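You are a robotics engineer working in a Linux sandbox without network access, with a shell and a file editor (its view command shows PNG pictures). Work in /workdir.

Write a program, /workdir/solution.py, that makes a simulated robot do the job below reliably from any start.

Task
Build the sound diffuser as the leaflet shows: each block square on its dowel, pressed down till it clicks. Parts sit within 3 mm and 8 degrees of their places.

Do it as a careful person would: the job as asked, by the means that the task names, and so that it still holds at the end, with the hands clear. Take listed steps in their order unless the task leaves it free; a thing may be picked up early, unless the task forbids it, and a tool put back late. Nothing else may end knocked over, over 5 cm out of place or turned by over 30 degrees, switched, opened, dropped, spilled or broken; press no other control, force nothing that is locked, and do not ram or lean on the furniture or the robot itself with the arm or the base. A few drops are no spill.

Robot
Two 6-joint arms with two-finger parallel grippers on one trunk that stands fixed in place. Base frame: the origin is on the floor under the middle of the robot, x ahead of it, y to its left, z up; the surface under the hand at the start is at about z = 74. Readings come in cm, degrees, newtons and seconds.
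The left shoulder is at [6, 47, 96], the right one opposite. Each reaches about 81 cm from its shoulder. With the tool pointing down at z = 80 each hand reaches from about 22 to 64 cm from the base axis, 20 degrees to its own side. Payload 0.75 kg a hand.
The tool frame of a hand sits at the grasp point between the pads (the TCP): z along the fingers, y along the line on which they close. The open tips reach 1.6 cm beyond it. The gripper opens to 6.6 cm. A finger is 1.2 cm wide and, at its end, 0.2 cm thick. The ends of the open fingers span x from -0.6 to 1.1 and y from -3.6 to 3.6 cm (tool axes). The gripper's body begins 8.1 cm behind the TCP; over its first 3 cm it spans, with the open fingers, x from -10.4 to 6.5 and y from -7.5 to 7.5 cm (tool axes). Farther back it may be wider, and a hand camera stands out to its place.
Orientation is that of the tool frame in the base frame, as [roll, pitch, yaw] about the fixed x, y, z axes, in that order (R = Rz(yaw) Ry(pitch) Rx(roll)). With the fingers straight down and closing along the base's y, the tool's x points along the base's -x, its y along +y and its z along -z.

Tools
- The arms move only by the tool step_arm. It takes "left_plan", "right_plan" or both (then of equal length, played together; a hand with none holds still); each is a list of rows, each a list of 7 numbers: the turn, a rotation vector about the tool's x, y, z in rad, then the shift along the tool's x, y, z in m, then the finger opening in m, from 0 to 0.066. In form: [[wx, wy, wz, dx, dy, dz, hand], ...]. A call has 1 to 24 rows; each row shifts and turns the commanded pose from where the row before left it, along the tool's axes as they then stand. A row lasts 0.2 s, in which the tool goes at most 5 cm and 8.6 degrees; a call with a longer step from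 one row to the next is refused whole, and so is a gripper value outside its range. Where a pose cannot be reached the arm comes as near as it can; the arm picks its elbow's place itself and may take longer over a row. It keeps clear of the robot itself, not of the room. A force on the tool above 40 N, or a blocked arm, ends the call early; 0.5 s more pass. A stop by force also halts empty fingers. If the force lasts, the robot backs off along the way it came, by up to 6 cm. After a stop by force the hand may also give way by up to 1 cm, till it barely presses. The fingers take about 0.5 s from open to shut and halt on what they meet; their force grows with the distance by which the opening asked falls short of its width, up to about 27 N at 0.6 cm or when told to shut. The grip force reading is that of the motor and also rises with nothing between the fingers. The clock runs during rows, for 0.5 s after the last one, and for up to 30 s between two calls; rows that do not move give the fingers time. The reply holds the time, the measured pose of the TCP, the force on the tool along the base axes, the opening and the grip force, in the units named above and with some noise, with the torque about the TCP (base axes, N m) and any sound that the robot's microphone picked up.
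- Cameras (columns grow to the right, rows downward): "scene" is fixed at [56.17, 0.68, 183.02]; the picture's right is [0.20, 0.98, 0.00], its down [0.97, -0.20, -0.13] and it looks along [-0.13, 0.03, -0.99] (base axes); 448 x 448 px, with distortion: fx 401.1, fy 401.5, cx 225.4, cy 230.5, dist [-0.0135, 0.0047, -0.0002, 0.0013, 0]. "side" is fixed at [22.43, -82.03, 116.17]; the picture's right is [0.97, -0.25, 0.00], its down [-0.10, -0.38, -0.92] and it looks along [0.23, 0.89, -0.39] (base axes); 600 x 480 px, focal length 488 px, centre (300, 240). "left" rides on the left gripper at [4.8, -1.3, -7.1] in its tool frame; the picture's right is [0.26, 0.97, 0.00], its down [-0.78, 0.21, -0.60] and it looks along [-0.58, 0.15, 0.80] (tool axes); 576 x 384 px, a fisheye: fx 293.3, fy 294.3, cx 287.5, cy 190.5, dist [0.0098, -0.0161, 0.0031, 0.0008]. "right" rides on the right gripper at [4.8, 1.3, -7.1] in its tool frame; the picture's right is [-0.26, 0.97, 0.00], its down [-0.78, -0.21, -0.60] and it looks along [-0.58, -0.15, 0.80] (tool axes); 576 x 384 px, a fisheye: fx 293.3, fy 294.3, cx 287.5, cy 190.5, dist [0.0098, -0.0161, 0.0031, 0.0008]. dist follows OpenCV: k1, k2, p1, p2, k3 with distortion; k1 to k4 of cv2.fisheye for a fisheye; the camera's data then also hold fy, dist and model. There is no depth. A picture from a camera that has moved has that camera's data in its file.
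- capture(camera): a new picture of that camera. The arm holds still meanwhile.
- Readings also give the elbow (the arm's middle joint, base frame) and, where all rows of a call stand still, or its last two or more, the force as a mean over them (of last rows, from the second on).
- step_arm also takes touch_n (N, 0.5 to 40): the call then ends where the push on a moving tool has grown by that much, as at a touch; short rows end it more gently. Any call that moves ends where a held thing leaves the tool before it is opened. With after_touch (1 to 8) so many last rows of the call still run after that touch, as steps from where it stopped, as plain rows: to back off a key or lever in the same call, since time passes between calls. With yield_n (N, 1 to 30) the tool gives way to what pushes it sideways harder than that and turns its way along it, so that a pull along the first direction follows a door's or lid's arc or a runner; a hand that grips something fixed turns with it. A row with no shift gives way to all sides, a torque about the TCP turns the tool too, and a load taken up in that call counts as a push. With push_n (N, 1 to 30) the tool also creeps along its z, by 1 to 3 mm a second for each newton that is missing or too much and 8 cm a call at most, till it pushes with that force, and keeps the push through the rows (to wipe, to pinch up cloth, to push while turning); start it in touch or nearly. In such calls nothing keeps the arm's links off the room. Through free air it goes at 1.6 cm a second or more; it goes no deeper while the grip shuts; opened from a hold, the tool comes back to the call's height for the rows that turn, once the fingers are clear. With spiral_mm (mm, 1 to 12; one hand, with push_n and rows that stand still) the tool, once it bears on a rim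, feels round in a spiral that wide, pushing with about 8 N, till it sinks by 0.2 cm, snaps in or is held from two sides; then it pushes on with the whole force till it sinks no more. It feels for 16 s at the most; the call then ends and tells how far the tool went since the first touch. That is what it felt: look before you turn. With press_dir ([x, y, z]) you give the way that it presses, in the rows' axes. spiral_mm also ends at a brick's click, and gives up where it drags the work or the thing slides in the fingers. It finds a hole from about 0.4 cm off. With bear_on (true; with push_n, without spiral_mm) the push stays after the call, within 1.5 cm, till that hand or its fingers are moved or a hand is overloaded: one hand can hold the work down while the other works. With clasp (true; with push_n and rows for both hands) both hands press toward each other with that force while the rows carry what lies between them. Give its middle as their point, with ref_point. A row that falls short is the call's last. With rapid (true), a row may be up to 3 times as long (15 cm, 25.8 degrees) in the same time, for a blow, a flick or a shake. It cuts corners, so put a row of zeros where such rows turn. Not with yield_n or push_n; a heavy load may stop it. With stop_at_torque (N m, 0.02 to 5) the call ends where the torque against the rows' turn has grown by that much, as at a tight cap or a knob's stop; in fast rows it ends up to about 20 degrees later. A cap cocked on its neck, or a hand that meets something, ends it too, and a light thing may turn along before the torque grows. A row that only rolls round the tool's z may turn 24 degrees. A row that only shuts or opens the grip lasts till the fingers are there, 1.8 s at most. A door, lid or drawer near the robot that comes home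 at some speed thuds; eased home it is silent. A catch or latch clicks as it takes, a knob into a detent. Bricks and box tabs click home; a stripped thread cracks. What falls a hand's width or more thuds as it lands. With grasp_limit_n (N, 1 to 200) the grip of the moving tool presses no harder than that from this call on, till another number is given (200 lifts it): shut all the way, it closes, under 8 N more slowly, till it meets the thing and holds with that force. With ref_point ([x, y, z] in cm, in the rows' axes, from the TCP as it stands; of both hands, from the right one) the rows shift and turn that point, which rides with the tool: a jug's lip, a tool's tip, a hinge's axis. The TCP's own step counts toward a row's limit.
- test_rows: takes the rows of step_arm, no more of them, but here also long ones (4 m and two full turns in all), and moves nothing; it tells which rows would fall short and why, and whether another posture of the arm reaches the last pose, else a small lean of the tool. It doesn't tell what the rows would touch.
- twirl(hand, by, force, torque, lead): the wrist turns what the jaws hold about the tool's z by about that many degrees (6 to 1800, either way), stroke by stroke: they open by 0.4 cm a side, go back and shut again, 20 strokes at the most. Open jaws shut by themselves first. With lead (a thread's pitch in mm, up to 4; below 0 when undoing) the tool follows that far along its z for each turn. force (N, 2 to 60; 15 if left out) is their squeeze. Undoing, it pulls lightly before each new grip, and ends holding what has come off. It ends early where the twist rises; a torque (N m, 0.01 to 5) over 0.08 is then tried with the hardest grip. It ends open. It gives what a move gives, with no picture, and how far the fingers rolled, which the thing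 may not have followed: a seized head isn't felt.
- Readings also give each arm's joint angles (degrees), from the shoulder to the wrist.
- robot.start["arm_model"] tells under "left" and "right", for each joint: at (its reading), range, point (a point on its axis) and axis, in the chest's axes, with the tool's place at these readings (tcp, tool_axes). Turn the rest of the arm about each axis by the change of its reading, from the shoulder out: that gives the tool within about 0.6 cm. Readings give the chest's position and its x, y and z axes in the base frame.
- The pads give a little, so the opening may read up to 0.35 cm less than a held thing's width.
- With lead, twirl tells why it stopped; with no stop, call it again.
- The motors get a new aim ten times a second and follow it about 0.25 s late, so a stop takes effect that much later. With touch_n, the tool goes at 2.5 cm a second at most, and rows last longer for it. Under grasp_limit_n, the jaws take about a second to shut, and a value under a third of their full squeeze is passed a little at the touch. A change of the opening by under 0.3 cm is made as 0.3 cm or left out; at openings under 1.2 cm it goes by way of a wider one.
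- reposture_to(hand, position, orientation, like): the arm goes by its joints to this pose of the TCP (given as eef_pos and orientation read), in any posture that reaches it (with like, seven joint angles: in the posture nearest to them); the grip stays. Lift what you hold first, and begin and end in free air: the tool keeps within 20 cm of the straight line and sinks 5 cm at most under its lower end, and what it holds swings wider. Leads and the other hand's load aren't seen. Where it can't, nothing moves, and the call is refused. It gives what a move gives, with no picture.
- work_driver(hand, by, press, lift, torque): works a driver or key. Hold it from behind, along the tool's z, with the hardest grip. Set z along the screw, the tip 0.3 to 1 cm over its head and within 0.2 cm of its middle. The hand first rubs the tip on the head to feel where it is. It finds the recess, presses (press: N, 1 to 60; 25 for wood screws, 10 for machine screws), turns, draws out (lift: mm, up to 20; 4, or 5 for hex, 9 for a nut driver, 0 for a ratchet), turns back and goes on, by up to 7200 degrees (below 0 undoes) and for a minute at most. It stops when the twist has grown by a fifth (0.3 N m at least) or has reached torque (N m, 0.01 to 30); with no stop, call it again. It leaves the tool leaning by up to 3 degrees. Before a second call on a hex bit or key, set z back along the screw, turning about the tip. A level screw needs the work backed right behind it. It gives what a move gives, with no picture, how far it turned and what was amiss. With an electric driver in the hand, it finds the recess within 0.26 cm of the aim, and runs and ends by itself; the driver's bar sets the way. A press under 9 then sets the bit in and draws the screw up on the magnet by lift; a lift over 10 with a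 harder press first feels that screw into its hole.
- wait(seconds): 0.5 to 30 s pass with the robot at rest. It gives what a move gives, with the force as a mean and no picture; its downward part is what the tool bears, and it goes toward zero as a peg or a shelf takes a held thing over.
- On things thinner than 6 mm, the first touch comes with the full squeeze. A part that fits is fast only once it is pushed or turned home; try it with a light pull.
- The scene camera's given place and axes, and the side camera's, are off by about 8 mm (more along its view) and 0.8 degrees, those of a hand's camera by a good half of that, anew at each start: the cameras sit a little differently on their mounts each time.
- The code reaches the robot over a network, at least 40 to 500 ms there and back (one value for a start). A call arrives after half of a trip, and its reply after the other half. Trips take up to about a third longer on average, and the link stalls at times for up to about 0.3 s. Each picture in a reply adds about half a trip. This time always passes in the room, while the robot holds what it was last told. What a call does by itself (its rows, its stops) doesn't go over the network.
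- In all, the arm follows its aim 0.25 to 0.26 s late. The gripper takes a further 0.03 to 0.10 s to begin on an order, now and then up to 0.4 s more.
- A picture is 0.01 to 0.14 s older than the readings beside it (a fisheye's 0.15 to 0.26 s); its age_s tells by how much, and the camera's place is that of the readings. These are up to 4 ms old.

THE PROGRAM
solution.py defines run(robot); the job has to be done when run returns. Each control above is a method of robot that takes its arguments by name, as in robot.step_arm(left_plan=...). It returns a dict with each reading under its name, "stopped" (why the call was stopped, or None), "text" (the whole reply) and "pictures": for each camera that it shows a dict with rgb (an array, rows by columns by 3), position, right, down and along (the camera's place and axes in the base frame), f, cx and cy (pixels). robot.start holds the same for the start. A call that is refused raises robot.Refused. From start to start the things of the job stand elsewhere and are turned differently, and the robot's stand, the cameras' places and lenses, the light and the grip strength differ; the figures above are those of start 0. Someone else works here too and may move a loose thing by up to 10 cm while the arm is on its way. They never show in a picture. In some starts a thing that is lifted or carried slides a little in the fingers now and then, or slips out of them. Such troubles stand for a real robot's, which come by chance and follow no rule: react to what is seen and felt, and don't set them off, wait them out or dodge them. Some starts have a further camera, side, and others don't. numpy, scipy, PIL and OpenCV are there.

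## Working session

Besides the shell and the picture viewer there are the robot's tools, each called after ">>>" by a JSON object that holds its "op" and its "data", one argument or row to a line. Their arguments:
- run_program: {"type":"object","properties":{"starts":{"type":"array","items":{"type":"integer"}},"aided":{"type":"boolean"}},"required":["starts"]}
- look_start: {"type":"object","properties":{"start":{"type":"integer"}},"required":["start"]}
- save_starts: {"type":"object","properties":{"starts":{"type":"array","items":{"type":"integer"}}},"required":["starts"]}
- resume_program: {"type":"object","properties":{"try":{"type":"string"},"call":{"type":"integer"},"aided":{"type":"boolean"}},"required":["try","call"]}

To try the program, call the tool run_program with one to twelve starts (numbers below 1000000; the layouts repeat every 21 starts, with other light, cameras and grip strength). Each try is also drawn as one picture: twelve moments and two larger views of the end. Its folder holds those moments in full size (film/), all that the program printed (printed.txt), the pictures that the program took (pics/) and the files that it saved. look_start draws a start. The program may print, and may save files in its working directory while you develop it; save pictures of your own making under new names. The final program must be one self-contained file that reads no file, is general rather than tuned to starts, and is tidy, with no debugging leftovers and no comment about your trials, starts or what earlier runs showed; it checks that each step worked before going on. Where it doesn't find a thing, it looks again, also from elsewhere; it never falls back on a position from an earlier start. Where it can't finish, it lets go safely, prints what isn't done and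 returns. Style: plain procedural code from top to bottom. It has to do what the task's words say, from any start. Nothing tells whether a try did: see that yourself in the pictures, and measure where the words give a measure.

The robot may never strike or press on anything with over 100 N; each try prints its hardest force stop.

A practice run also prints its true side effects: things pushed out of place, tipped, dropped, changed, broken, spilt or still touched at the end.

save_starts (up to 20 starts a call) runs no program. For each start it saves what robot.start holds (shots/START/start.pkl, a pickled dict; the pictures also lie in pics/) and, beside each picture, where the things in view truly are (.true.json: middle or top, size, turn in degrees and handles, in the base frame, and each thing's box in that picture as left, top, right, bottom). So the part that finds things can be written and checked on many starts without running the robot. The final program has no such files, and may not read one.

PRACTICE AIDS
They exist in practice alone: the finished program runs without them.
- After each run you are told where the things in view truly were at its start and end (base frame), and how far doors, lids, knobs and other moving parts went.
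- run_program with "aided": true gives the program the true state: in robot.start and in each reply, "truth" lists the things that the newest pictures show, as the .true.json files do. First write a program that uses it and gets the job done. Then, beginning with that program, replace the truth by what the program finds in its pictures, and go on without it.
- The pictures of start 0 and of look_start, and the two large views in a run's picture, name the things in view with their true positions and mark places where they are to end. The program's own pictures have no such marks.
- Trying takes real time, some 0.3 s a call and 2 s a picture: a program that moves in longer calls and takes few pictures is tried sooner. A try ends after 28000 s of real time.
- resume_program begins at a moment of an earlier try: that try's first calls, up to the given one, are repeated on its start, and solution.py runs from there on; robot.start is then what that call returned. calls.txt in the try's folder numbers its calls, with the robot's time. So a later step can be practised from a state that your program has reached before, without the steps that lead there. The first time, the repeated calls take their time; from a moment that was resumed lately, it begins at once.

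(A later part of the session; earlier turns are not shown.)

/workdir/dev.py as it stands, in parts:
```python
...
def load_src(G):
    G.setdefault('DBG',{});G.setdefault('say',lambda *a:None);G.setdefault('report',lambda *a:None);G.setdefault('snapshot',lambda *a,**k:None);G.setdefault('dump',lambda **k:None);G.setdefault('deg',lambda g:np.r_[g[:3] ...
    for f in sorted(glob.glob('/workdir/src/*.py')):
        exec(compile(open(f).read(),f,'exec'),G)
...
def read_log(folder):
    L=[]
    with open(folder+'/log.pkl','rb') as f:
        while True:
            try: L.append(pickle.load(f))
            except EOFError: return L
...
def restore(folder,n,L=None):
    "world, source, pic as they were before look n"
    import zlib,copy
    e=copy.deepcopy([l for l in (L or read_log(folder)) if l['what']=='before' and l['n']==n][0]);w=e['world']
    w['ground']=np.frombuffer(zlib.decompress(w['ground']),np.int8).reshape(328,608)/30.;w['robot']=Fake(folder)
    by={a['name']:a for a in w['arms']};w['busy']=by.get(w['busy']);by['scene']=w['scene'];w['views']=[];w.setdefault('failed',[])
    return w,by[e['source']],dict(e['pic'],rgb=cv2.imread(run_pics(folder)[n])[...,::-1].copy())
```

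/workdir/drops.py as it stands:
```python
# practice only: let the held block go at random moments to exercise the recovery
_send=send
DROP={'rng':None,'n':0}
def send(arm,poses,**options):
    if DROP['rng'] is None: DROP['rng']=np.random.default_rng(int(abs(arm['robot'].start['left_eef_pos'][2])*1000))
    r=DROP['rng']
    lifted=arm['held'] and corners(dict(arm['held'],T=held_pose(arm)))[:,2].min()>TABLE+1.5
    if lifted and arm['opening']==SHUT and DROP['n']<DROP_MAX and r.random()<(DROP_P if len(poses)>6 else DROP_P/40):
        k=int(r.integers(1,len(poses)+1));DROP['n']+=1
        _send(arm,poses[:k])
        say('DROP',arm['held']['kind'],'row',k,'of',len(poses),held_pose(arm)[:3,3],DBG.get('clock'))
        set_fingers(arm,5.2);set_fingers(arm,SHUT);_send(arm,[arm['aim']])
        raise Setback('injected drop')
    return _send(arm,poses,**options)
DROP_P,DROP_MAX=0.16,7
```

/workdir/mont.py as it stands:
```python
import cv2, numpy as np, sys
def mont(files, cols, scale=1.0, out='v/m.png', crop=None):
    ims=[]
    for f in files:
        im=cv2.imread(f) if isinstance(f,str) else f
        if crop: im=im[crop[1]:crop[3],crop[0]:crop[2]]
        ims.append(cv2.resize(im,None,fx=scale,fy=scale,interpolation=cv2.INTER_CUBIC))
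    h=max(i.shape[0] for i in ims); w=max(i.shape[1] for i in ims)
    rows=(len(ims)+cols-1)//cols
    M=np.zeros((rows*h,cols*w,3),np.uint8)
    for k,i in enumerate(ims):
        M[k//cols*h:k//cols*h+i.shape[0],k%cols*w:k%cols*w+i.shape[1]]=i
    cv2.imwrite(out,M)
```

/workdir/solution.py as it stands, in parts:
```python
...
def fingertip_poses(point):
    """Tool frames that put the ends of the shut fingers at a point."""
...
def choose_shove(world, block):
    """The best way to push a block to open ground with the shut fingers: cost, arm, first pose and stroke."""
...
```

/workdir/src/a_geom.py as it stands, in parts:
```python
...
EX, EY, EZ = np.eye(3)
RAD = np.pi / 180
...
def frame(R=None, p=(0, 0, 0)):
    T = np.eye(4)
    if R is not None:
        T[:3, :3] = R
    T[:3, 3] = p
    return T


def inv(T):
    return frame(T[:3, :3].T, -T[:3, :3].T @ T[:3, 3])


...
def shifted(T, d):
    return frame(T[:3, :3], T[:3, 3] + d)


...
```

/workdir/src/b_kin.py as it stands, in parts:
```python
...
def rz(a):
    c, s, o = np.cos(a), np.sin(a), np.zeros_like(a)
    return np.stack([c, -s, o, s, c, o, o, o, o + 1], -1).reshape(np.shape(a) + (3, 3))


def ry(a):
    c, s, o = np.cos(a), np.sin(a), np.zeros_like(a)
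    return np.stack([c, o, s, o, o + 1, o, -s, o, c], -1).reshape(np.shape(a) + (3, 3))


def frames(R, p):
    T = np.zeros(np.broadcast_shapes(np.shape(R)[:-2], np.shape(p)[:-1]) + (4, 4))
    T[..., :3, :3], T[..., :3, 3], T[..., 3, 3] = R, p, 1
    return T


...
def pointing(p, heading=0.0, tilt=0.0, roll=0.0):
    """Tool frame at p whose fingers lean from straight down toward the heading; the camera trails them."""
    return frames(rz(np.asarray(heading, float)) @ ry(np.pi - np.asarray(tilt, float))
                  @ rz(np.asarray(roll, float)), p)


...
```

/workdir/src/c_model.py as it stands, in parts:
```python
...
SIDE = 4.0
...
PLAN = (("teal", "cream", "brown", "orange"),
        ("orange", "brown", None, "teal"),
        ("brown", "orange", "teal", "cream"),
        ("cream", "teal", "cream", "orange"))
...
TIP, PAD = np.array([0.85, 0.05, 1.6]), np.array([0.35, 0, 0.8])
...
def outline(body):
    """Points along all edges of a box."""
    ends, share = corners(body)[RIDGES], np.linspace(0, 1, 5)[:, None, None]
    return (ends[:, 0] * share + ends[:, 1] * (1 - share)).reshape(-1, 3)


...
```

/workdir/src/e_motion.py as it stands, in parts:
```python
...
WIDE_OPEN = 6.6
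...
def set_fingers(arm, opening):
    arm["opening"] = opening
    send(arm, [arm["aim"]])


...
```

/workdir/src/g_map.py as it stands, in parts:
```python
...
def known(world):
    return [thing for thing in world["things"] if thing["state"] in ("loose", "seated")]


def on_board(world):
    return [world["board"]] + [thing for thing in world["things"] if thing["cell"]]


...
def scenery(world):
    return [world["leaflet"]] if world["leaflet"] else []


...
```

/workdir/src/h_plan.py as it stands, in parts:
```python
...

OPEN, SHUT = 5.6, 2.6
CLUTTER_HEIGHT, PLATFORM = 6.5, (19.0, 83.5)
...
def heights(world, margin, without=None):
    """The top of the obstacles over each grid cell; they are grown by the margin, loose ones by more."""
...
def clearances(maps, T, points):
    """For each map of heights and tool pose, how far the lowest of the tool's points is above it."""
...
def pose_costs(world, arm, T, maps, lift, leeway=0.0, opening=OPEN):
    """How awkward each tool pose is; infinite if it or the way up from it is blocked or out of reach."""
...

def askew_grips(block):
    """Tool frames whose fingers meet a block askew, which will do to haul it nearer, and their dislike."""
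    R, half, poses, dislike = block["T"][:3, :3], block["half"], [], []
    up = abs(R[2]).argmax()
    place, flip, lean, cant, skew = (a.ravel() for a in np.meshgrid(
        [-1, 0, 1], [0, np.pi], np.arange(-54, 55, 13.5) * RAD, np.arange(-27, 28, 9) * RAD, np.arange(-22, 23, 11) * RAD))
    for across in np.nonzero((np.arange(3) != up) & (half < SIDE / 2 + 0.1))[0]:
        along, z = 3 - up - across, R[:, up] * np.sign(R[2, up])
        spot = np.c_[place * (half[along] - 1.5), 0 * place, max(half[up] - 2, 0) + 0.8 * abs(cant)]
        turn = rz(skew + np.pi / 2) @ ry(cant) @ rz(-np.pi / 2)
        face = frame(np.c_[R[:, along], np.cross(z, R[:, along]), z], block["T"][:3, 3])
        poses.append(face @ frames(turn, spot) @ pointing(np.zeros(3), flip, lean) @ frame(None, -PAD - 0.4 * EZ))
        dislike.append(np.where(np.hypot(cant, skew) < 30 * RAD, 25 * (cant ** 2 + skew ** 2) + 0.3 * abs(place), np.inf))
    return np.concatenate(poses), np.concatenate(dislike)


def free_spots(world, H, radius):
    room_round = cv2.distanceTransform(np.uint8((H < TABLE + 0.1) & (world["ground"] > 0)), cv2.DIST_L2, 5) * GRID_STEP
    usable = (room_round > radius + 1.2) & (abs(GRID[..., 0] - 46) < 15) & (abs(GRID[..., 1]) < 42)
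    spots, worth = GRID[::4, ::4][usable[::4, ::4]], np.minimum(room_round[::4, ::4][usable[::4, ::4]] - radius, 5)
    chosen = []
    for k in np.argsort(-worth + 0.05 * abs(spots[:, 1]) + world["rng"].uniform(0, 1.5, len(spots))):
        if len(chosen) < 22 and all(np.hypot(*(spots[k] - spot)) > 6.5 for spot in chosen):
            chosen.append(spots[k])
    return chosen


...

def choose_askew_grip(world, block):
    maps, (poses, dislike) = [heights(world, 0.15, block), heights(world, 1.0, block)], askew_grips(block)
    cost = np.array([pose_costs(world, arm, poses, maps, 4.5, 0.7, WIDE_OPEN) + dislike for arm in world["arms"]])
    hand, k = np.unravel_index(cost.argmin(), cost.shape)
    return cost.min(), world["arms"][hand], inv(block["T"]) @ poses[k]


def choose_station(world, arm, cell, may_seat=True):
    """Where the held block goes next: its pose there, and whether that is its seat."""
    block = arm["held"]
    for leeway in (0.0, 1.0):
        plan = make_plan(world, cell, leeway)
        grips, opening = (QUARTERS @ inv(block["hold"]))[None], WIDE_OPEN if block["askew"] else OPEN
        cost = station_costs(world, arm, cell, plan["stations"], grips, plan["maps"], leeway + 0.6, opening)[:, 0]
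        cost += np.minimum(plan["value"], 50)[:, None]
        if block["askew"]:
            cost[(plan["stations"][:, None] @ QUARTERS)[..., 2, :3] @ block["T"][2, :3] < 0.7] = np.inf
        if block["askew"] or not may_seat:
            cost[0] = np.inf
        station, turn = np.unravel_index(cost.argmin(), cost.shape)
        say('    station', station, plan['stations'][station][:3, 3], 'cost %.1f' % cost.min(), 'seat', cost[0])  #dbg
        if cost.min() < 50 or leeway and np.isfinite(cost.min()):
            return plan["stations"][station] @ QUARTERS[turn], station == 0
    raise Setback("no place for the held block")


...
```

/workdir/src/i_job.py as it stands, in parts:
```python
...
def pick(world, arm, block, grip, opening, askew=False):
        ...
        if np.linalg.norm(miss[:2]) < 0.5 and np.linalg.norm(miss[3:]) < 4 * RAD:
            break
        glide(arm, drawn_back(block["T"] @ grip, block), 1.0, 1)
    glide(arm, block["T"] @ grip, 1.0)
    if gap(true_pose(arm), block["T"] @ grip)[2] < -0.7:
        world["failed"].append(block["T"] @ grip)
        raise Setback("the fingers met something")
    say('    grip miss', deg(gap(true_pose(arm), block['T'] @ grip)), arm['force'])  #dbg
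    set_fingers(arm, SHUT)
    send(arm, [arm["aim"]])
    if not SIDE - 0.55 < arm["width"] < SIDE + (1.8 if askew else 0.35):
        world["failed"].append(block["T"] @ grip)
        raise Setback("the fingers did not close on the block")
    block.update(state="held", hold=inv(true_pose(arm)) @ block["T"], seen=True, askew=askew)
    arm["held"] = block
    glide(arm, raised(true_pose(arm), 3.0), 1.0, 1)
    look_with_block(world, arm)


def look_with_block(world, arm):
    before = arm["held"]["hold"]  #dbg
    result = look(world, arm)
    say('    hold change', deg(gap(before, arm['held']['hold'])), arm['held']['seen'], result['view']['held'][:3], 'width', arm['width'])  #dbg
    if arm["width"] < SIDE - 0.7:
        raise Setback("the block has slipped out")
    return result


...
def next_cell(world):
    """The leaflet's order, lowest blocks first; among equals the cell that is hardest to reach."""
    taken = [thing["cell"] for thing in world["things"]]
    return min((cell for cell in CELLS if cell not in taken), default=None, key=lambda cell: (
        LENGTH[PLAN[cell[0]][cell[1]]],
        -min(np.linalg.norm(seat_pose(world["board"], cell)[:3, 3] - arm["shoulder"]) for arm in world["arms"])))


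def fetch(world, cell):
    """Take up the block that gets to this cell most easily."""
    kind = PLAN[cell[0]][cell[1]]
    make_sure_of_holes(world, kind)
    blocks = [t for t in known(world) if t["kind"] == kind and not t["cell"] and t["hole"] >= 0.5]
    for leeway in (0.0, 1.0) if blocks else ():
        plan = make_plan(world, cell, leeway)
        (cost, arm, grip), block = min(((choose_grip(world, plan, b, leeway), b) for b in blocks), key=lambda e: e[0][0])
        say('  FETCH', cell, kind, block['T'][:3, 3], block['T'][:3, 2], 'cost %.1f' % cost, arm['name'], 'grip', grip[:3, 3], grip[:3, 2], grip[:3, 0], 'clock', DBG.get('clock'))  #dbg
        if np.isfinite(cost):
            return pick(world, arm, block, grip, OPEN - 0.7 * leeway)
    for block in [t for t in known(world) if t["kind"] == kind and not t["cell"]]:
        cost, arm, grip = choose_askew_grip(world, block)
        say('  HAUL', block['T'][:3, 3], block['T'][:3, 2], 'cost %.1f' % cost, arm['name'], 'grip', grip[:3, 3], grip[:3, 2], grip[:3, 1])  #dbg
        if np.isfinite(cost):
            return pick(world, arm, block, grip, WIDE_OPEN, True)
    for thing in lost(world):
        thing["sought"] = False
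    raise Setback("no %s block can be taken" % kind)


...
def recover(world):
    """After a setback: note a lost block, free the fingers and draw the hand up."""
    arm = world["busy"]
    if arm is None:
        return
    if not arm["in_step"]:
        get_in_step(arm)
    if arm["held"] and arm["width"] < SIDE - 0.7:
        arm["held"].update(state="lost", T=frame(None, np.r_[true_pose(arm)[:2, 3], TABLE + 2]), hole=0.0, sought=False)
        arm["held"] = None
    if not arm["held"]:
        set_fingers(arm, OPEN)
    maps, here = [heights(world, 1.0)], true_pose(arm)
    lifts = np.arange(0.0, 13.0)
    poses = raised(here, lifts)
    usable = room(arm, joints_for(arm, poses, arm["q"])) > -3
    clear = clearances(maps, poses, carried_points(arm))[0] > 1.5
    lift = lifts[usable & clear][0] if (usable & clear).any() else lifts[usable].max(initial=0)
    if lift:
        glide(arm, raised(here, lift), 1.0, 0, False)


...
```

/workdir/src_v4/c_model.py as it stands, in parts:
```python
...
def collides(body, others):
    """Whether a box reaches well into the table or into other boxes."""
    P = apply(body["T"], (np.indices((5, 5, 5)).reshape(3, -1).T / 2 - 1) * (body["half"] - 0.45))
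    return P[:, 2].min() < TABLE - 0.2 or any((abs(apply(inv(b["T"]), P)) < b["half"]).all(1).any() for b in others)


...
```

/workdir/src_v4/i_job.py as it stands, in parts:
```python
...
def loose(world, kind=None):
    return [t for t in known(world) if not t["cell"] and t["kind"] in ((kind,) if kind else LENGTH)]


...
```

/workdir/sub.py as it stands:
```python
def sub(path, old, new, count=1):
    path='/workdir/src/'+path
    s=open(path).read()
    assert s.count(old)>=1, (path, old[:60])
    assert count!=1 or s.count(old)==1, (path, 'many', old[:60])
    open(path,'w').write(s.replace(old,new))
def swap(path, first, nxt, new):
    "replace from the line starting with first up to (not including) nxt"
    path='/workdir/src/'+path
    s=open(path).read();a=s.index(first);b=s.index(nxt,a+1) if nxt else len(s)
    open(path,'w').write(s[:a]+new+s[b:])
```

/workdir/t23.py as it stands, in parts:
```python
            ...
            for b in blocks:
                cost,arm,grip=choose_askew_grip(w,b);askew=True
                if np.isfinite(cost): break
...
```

View /workdir/v/a.png

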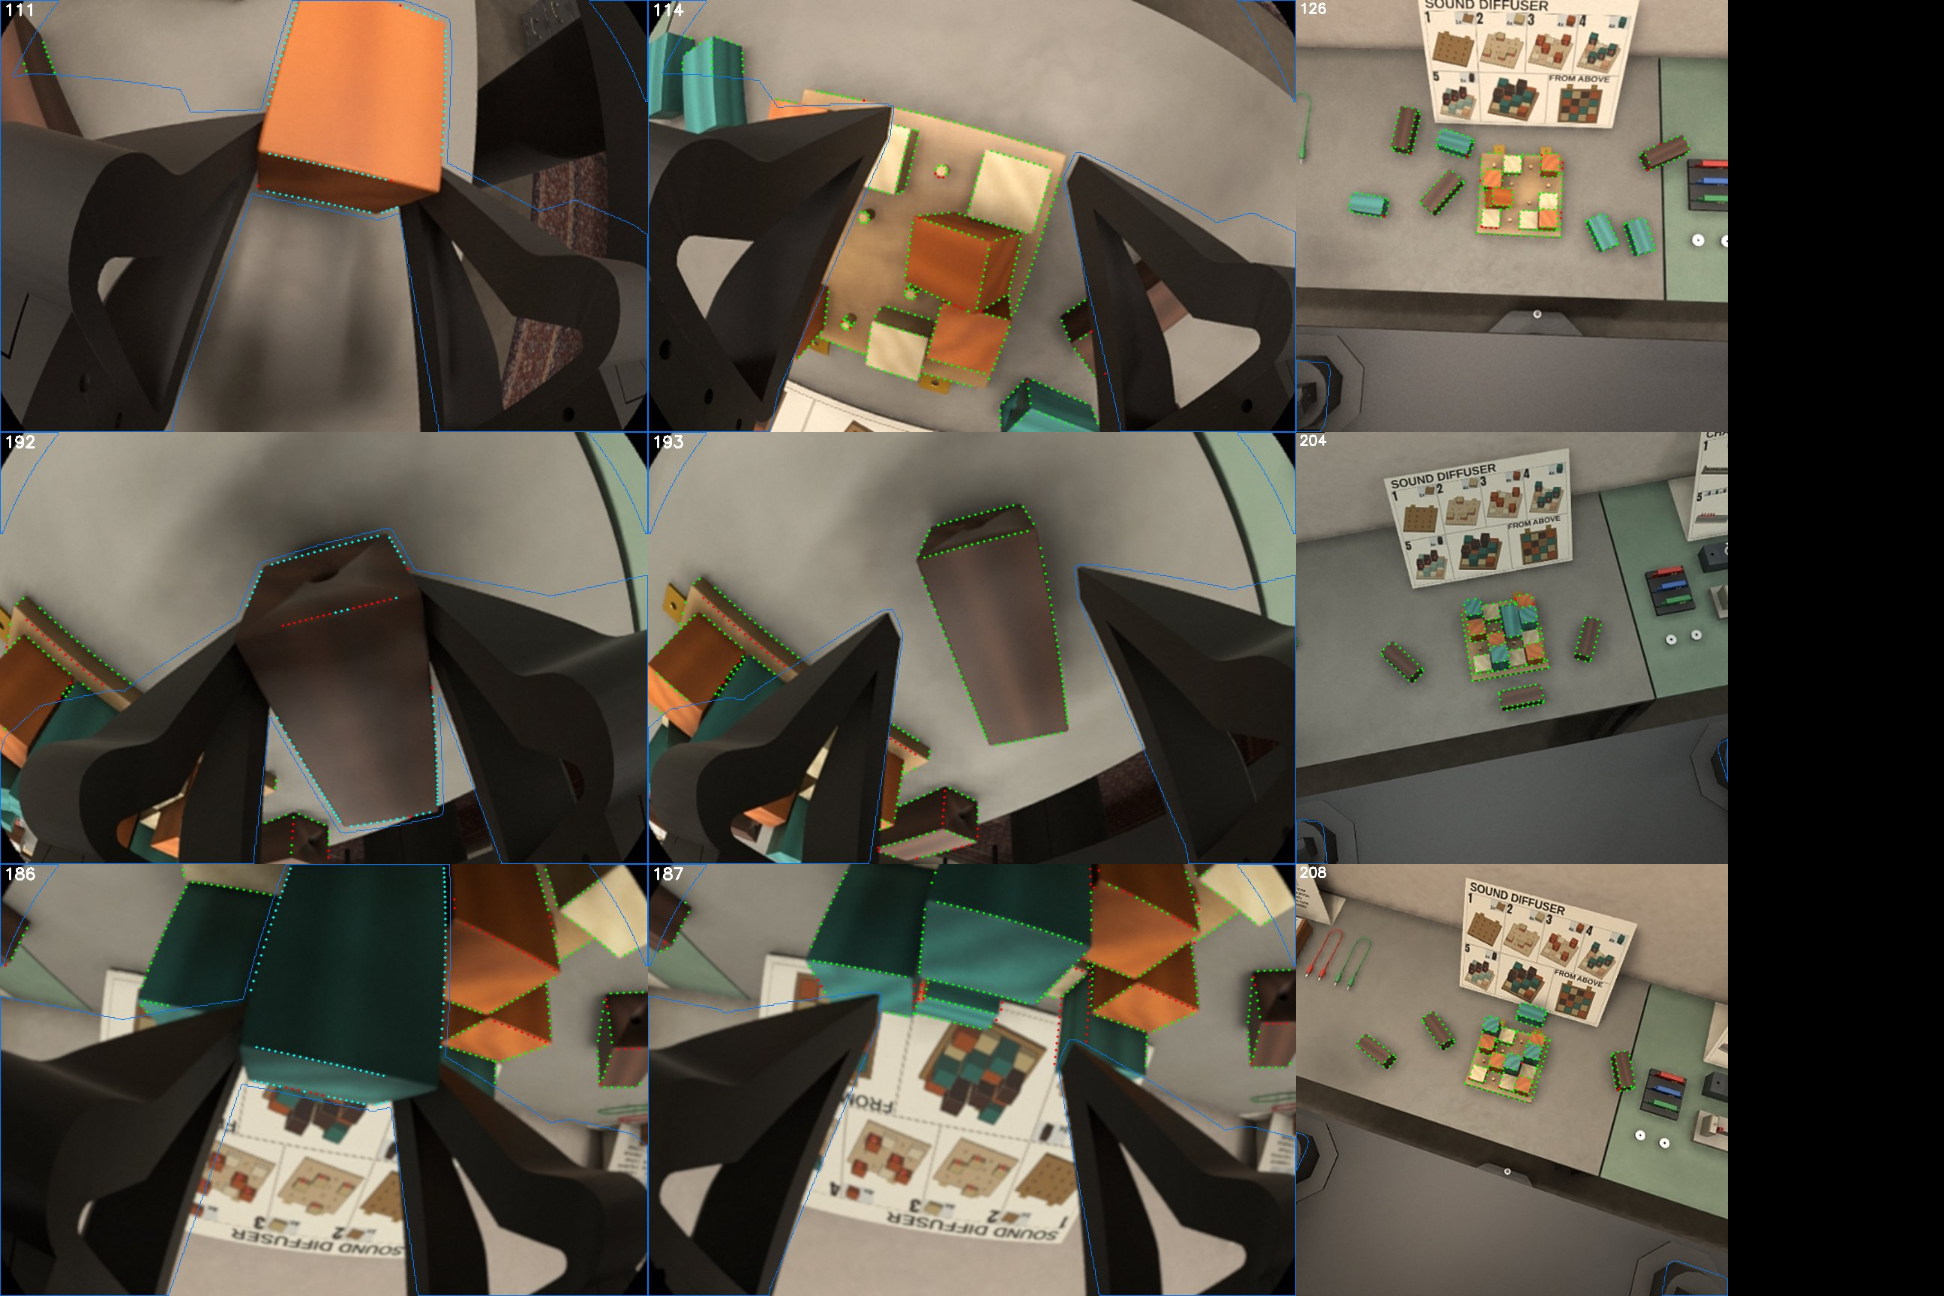

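```bash
cd /workdir && for f in runs/01[3-8]_*/out.txt; do grep -H "left the tool" -B2 $f | grep -v "^--" | cut -c1-150 | sed 's/runs.//'; done | cut -c1-190 | head -50
```

```text
013_start101/out.txt-    station 0 [49.96  4.46 80.2 ] cost 2.2 seat [2.16  inf  inf  inf]
013_start101/out.txt-      travel right [49.35  4.48 96.27] k 2 len 59 risk 0.5 fault 0.00 goal [ 62.66  56.42  32.91 -49.48  66.96  70.9 ]
013_start101/out.txt:      STOP ['clock: 1019.1', "right joints allow a turn about the tool's z of: [200.0, -150.0]", 'stopped in row 6 (right ha
013_start103/out.txt-    station 13 [55.   31.   77.75] cost 4.0 seat [inf inf inf inf]
013_start103/out.txt-      travel left [55.15 30.75 80.39] k 2 len 57 risk 3.5 fault 0.00 goal [ 15.66  37.61  85.19  10.33  46.78 -45.77]
013_start103/out.txt:      STOP ['clock: 769.1', "left joints allow a turn about the tool's z of: [180.0, -160.0]", 'stopped in row 5 (left hand)
013_start105/out.txt-    station 75 [ 38. -16.  76.] cost 6.1 seat [inf inf inf inf]
013_start105/out.txt-      travel right [ 38.16 -16.31  78.62] k 2 len 25 risk 0.0 fault 0.00 goal [ 44.23  33.28  96.69  -1.17  50.51 107.62]
013_start105/out.txt:      STOP ['clock: 949.4', "right joints allow a turn about the tool's z of: [120.0, -220.0]", 'stopped in row 6 (right han
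013_start105/out.txt-    hover miss [-3.3 -1.  -5.2 -0.1  0.6 -0.8] moved [-0.4 -0.4 -0.   0.  -0.  -0.7] True
013_start105/out.txt-    grip miss [ 1.4  1.7  0.2  0.2 -0.3 -0. ] [-2.6 -2.   2.9]
013_start105/out.txt:      STOP ['clock: 1013.0', "right joints allow a turn about the tool's z of: [140.0, -200.0]", 'stopped in row 6 (right ha
013_start106/out.txt-    station 0 [36.17  0.99 80.2 ] cost 2.2 seat [ inf 2.22 2.22  inf]
013_start106/out.txt-      travel left [36.18  1.36 94.99] k 2 len 50 risk 0.5 fault 0.00 goal [ 44.24  21.45  99.65  69.5   39.74 -96.32]
013_start106/out.txt:      STOP ['clock: 1041.8', "left joints allow a turn about the tool's z of: [150.0, -190.0]", 'stopped in row 10 (left han
013_start108/out.txt-    station 0 [44.5  -4.37 77.7 ] cost 1.2 seat [1.19 4.19  inf  inf]
013_start108/out.txt-      travel right [43.79 -4.46 82.44] k 2 len 50 risk 0.5 fault 0.00 goal [ 59.77  38.33  91.18 -62.14  35.61 100.77]
013_start108/out.txt:      STOP ['clock: 421.4', "right joints allow a turn about the tool's z of: [190.0, -160.0]", 'stopped in row 5 (right han
013_start108/out.txt-    station 0 [45.17 -8.51 80.2 ] cost 1.1 seat [1.11 1.11  inf  inf]
013_start108/out.txt-      travel right [45.22 -9.27 92.52] k 2 len 46 risk 1.1 fault 0.00 goal [ 30.58  28.5   86.29  51.42  54.27 -94.41]
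013_start108/out.txt:      STOP ['clock: 874.7', "right joints allow a turn about the tool's z of: [230.0, -110.0]", 'stopped in row 4 (right han
018_start123/out.txt-    hover miss [ 2.5 -1.   3.6 -1.2  0.1 -0.1] moved [ 0.3  0.6  0.  -0.   0.  -0.3] True
018_start123/out.txt-    grip miss [ 0.6  0.3  1.3 -0.6  0.3  0.7] [ 0.1 -0.5  1.6]
018_start123/out.txt:      STOP ['clock: 345.1', "left joints allow a turn about the tool's z of: [110.0, -240.0]", 'stopped in row 6 (left hand)
018_start123/out.txt-    hover miss [-3.5  0.4  1.3 -0.6  0.8 -0.1] moved [ 0.3 -0.3 -0.  -0.   0.   0.1] True
018_start123/out.txt-    grip miss [-0.  -2.1 -0.9 -0.3 -0.1 -0.3] [-4.   0.   2.3]
018_start123/out.txt:      STOP ['clock: 977.5', "left joints allow a turn about the tool's z of: [200.0, -140.0]", 'stopped in row 6 (left hand)
```

```bash
cd /workdir && python3 - <<'E'
from sub import *
swap('h_plan.py','def askew_grips','def free_spots','''def rough_grips(block):
    """Tool frames whose fingers meet a block askew or at a corner, which will do to haul it out, and their dislike."""
    R, half, poses, dislike = block["T"][:3, :3], block["half"], [], []
    up = abs(R[2]).argmax()
    place, shallow, flip, lean, cant, skew = (a.ravel() for a in np.meshgrid(
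        [-1, -0.5, 0, 0.5, 1], [0, 1], [0, np.pi], np.arange(-65, 66, 13) * RAD, np.arange(-27, 28, 9) * RAD,
        np.arange(-22, 23, 11) * RAD))
    for across in np.nonzero((np.arange(3) != up) & (half < 2.6))[0]:
        along, z = 3 - up - across, R[:, up] * np.sign(R[2, up])
        height = np.where(shallow, half[up] - 0.5, max(half[up] - 2, 0) + 0.8 * abs(cant))
        turn = rz(skew + np.pi / 2) @ ry(cant) @ rz(-np.pi / 2)
        face = frame(np.c_[R[:, along], np.cross(z, R[:, along]), z], block["T"][:3, 3])
        poses.append(face @ frames(turn, np.c_[place * (half[along] - 0.9), 0 * place, height])
                     @ pointing(np.zeros(3), flip, lean) @ frame(None, -PAD - 0.4 * EZ))
        fits = np.hypot(cant, skew) < np.where(shallow | (half[across] > 2.1), 12, 30) * RAD
        dislike.append(np.where(fits, 25 * (cant ** 2 + skew ** 2) + place ** 2 + 3 * shallow, np.inf))
    poses, dislike = np.concatenate(poses), np.concatenate(dislike)
    return poses[np.isfinite(dislike)], dislike[np.isfinite(dislike)]


''')
swap('h_plan.py','def choose_askew_grip','def choose_station','''def choose_rough_grip(world, block):
    """The cheapest way to haul a block out: its cost, the arm, the grip and the opening to approach with."""
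    maps, (poses, dislike) = [heights(world, 0.15, block), heights(world, 1.0, block)], rough_grips(block)
    spans, best = 2 * abs(poses[:, :3, 1] @ block["T"][:3, :3]) @ block["half"], (np.inf, None, None, None)
    for arm in world["arms"]:
        for opening in (WIDE_OPEN, OPEN - 0.7):
            cost = pose_costs(world, arm, poses, maps, 4.5, 0.7, opening) + dislike
            cost += 0 if opening == WIDE_OPEN else np.where(spans < opening - 0.8, 2, np.inf)
            best = min(best, (cost.min(), arm, inv(block["T"]) @ poses[cost.argmin()], opening), key=lambda e: e[0])
    return best


''')
sub('i_job.py','''        cost, arm, grip = choose_askew_grip(world, block)
        say('  HAUL', block['T'][:3, 3], block['T'][:3, 2], 'cost %.1f' % cost, arm['name'], 'grip', grip[:3, 3], grip[:3, 2], grip[:3, 1])  #dbg
        if np.isfinite(cost):
            pick(world, arm, block, grip, WIDE_OPEN, True)
''','''        cost, arm, grip, opening = choose_rough_grip(world, block)
        say('  HAUL', block['T'][:3, 3], block['T'][:3, 2], 'cost %.1f' % cost, arm and (arm['name'], 'grip', grip[:3, 3], grip[:3, 2], grip[:3, 1], opening))  #dbg
        if np.isfinite(cost):
            pick(world, arm, block, grip, opening, True)
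''')
sub('i_job.py','''    set_fingers(arm, SHUT)
    send(arm, [arm["aim"]])
    if not SIDE - 0.55 < arm["width"] < SIDE + (1.8 if askew else 0.35):
''','''    span = 2 * block["half"][abs(grip[:3, 1]).argmax()]
    set_fingers(arm, span - SQUEEZE)
    send(arm, [arm["aim"]])
    if not span - 0.55 < arm["width"] < span + (1.8 if askew else 0.35):
''')
sub('i_job.py','seen=True, askew=askew)','seen=True, askew=askew, span=span)')
sub('i_job.py','''    if arm["width"] < SIDE - 0.7:
        raise''','''    if slipped(arm):
        raise''')
sub('i_job.py','''    if arm["held"] and arm["width"] < SIDE - 0.7:''','''    if slipped(arm):''')
sub('i_job.py','''def look_with_block''','''def slipped(arm):
    return arm["held"] and arm["width"] < arm["held"]["span"] - 0.7


def look_with_block''')
sub('h_plan.py','OPEN, SHUT = 5.6, 2.6','OPEN, SQUEEZE = 5.6, 1.4')
E
sed -i "s/arm\['opening'\]==SHUT/arm['opening']<arm['held']['span']/; s/set_fingers(arm,5.2);set_fingers(arm,SHUT)/o=arm['opening'];set_fingers(arm,o+2.6);set_fingers(arm,o)/" drops.py
sed -i "s/cost,arm,grip=choose_askew_grip(w,b)/cost,arm,grip,_=choose_rough_grip(w,b)/" t23.py
cat > t45.py <<'E'
from dev import *
import sys,time
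say=print
load_src(globals())
for s in sys.argv[1:]:
    F=glob.glob('runs/'+s)[0];L=read_log(F);n=max(l['n'] for l in L if l['what']=='before');w,_,_=restore(F,n,L)
    kind=PLAN[next_cell(w)[0]][next_cell(w)[1]]
    for b in loose(w,kind):
        t0=time.time();c,a,g,o=choose_rough_grip(w,b);print(s,b['T'][:3,3],'rough %.1f'%c,a and (a['name'],(b['T']@g)[:3,3],(b['T']@g)[:3,2],g[:3,3],g[:3,1],o),'%.1fs'%(time.time()-t0))
        t0=time.time();c,a,T,st=choose_shove(w,b);print('   shove %.1f'%c,a and (a['name'],T[:3,3],T[:3,2],st),'%.1fs'%(time.time()-t0),'leaflet',w['leaflet']['foot'][:2,3])
E
python3 t45.py 018_start128 018_start131 018_start132
```

```text
018_start128 [46.92 11.82 78.08] rough 2.9 ('left', array([46.46, 11.48, 78.86]), array([ 0.61,  0.31, -0.72]), array([-0.48, -0.83,  0.11]), array([-0.  , -0.16, -0.99]), 6.6) 0.0s
   shove inf None 0.0s leaflet [66.67  6.53]
018_start131 [51.54 -4.74 78.84] rough 7.1 ('right', array([53.14, -4.82, 81.11]), array([ 0.5 , -0.04, -0.86]), array([-1.31,  0.04,  2.46]), array([-0.16, -0.92,  0.37]), 6.6) 0.0s
   shove inf None 0.0s leaflet [67.34 -3.56]
018_start132 [62.74  3.75 76.  ] rough inf None 0.0s
   shove inf None 0.1s leaflet [66.26  5.62]
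```

```bash
cd /workdir && cat > t46.py <<'E'
from dev import *
load_src(globals())
F='runs/018_start132';L=read_log(F);n=max(l['n'] for l in L if l['what']=='before');w,_,_=restore(F,n,L)
b=loose(w,'teal')[0];m=b['T'][:3,3]
rest=[heights(w,0.15,b),heights(w,1.0,b)]
print([ (t['kind'],t['T'][:2,3].round(1).tolist()) for t in on_board(w)])
for z in (-0.3,1.2,2.0):
  for dy in (-7,-4,0,4,7,10):
    T=fingertip_poses(m+[0,dy,z])
    print(z,dy,[(np.isfinite(c).sum(),round(c.min(),1)) for lee in (0.5,1.0) for a in w['arms'] for c in [pose_costs(w,a,T,rest,3.0,lee,0.0)]])
for way in rz(np.arange(24)*np.pi/12)[...,0]:
    there=dict(b,T=shifted(b['T'],way*5));print(way,clearances(rest,there['T'],outline(dict(b,T=np.eye(4)))),collides(dict(b,T=shifted(b['T'],way*2.5)),[t for t in known(w)+scenery(w) if t is not b]))
E
python3 t46.py | sed 's/np.[a-z0-9]*//g'
```

```text
[('board', [47.9, 6.0]), ('teal', [50.0, -0.3]), ('cream', [45.8, -0.3]), ('orange', [49.9, 12.4]), ('orange', [45.7, 8.1]), ('orange', [54.3, -0.2]), ('teal', [54.0, 12.4]), ('cream', [41.3, 12.3]), ('cream', [41.5, 3.8]), ('teal', [45.8, 3.8]), ('cream', [54.1, 8.3]), ('orange', [41.5, -0.4])]
-0.3 -7 [((0), (inf)), ((5), (1.0)), ((0), (inf)), ((6), (0.8))]
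-0.3 -4 [((0), (inf)), ((0), (inf)), ((0), (inf)), ((1), (3.0))]
-0.3 0 [((0), (inf)), ((0), (inf)), ((0), (inf)), ((0), (inf))]
-0.3 4 [((0), (inf)), ((0), (inf)), ((0), (inf)), ((0), (inf))]
-0.3 7 [((7), (0.9)), ((0), (inf)), ((8), (0.7)), ((0), (inf))]
-0.3 10 [((19), (0.2)), ((0), (inf)), ((20), (0.2)), ((0), (inf))]
1.2 -7 [((0), (inf)), ((7), (0.8)), ((0), (inf)), ((10), (0.7))]
1.2 -4 [((0), (inf)), ((2), (2.7)), ((0), (inf)), ((2), (2.3))]
1.2 0 [((0), (inf)), ((0), (inf)), ((1), (4.7)), ((0), (inf))]
1.2 4 [((2), (2.8)), ((0), (inf)), ((4), (1.9)), ((0), (inf))]
1.2 7 [((15), (0.7)), ((0), (inf)), ((19), (0.6)), ((0), (inf))]
1.2 10 [((31), (0.1)), ((0), (inf)), ((33), (0.1)), ((0), (inf))]
2.0 -7 [((0), (inf)), ((12), (0.7)), ((0), (inf)), ((12), (0.7))]
2.0 -4 [((0), (inf)), ((3), (2.4)), ((0), (inf)), ((3), (2.1))]
2.0 0 [((1), (2.5)), ((0), (inf)), ((2), (2.4)), ((0), (inf))]
2.0 4 [((8), (1.6)), ((0), (inf)), ((9), (1.4)), ((0), (inf))]
2.0 7 [((20), (0.3)), ((0), (inf)), ((22), (0.3)), ((0), (inf))]
2.0 10 [((34), (0.1)), ((0), (inf)), ((35), (0.1)), ((0), (inf))]
[1. 0. 0.] [(-7.938118), (-9.410362)] True
[0.97 0.26 0.  ] [(-7.5592194), (-9.031464)] False
[0.87 0.5  0.  ] [(-6.6393433), (-8.111588)] True
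[0.71 0.71 0.  ] [(-5.1893005), (-6.661537)] False
[0.5  0.87 0.  ] [(-3.4253159), (-4.8975525)] False
[0.26 0.97 0.  ] [(-1.2392731), (-2.7115173)] False
[0. 1. 0.] [(-7.6293945e-06), (-0.5363083)] False
[-0.26  0.97  0.  ] [(-7.6293945e-06), (-7.6293945e-06)] False
[-0.5   0.87  0.  ] [(-7.6293945e-06), (-1.2006073)] False
[-0.71  0.71  0.  ] [(-1.2006073), (-3.7003174)] False
[-0.87  0.5   0.  ] [(-1.2006073), (-8.700188)] False
[-0.97  0.26  0.  ] [(-6.200554), (-6.200554)] False
[-1.  0.  0.] [(-6.200554), (-6.200554)] False
[-0.97 -0.26  0.  ] [(-6.200554), (-6.200554)] False
[-0.87 -0.5   0.  ] [(-6.200554), (-6.200554)] False
[-0.71 -0.71  0.  ] [(-1.2006073), (-6.200554)] False
[-0.5  -0.87  0.  ] [(-7.6293945e-06), (-1.2006073)] False
[-0.26 -0.97  0.  ] [(-7.6293945e-06), (-7.6293945e-06)] False
[-0. -1.  0.] [(-7.6293945e-06), (-0.9693146)] False
[ 0.26 -0.97  0.  ] [(-1.6506348), (-3.122879)] False
[ 0.5  -0.87  0.  ] [(-3.793373), (-5.2656174)] False
[ 0.71 -0.71  0.  ] [(-5.4924088), (-6.9646454)] False
[ 0.87 -0.5   0.  ] [(-6.85585), (-8.3280945)] True
[ 0.97 -0.26  0.  ] [(-7.667473), (-9.139717)] False
```

```bash
cd /workdir && ls && wc -l src/*.py && cat build.py
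```

```text
armerr.pkl
build.py
colours.npy
dbg.py
dev.py
drops.py
e2.py
e3.py
e4.py
e5.py
e6.py
e7.py
e8.py
e9.py
eaid.py
ebase.py
ev.py
fitted.pkl
mont.py
pics
postures.py
px13.npy
rp.py
runs
shots
solution.py
src
src_v1
src_v2
src_v3
src_v4
start0
sub.py
t1.py
t10.py
t11.py
t12.py
t13.py
t14.py
t15.py
t16.py
t17.py
t18.py
t2.py
t20.py
t21.py
t22.py
t23.py
t23b.py
t24.py
t25.py
t26.py
t27.py
t28.py
t29.py
t3.py
t30.py
t31.py
t32.py
t33.py
t34.py
t35.py
t36.py
t37.py
t4.py
t40.py
t41.py
t42.py
t43.py
t44.py
t45.py
t46.py
t5.py
t6.py
t7.py
t8.py
t9.py
v
    96 src/a_geom.py
   127 src/b_kin.py
   116 src/c_model.py
   353 src/d_vision.py
   138 src/e_motion.py
   242 src/f_find.py
   288 src/g_map.py
   292 src/h_plan.py
   530 src/i_job.py
  2182 total
import sys,glob
args=sys.argv[1:];final='--final' in args
text=''.join(open(f).read() for f in sorted(glob.glob('/workdir/src/*.py')))
if final: text=''.join(l for l in text.splitlines(True) if not l.rstrip().endswith('#dbg'))
else: text+='\n\n'+open('/workdir/dbg.py').read()
for f in args:
    if not f.startswith('--'): text+='\n\n'+open(f).read()
open('/workdir/solution.py','w').write(text)
compile(text,'solution.py','exec')
```

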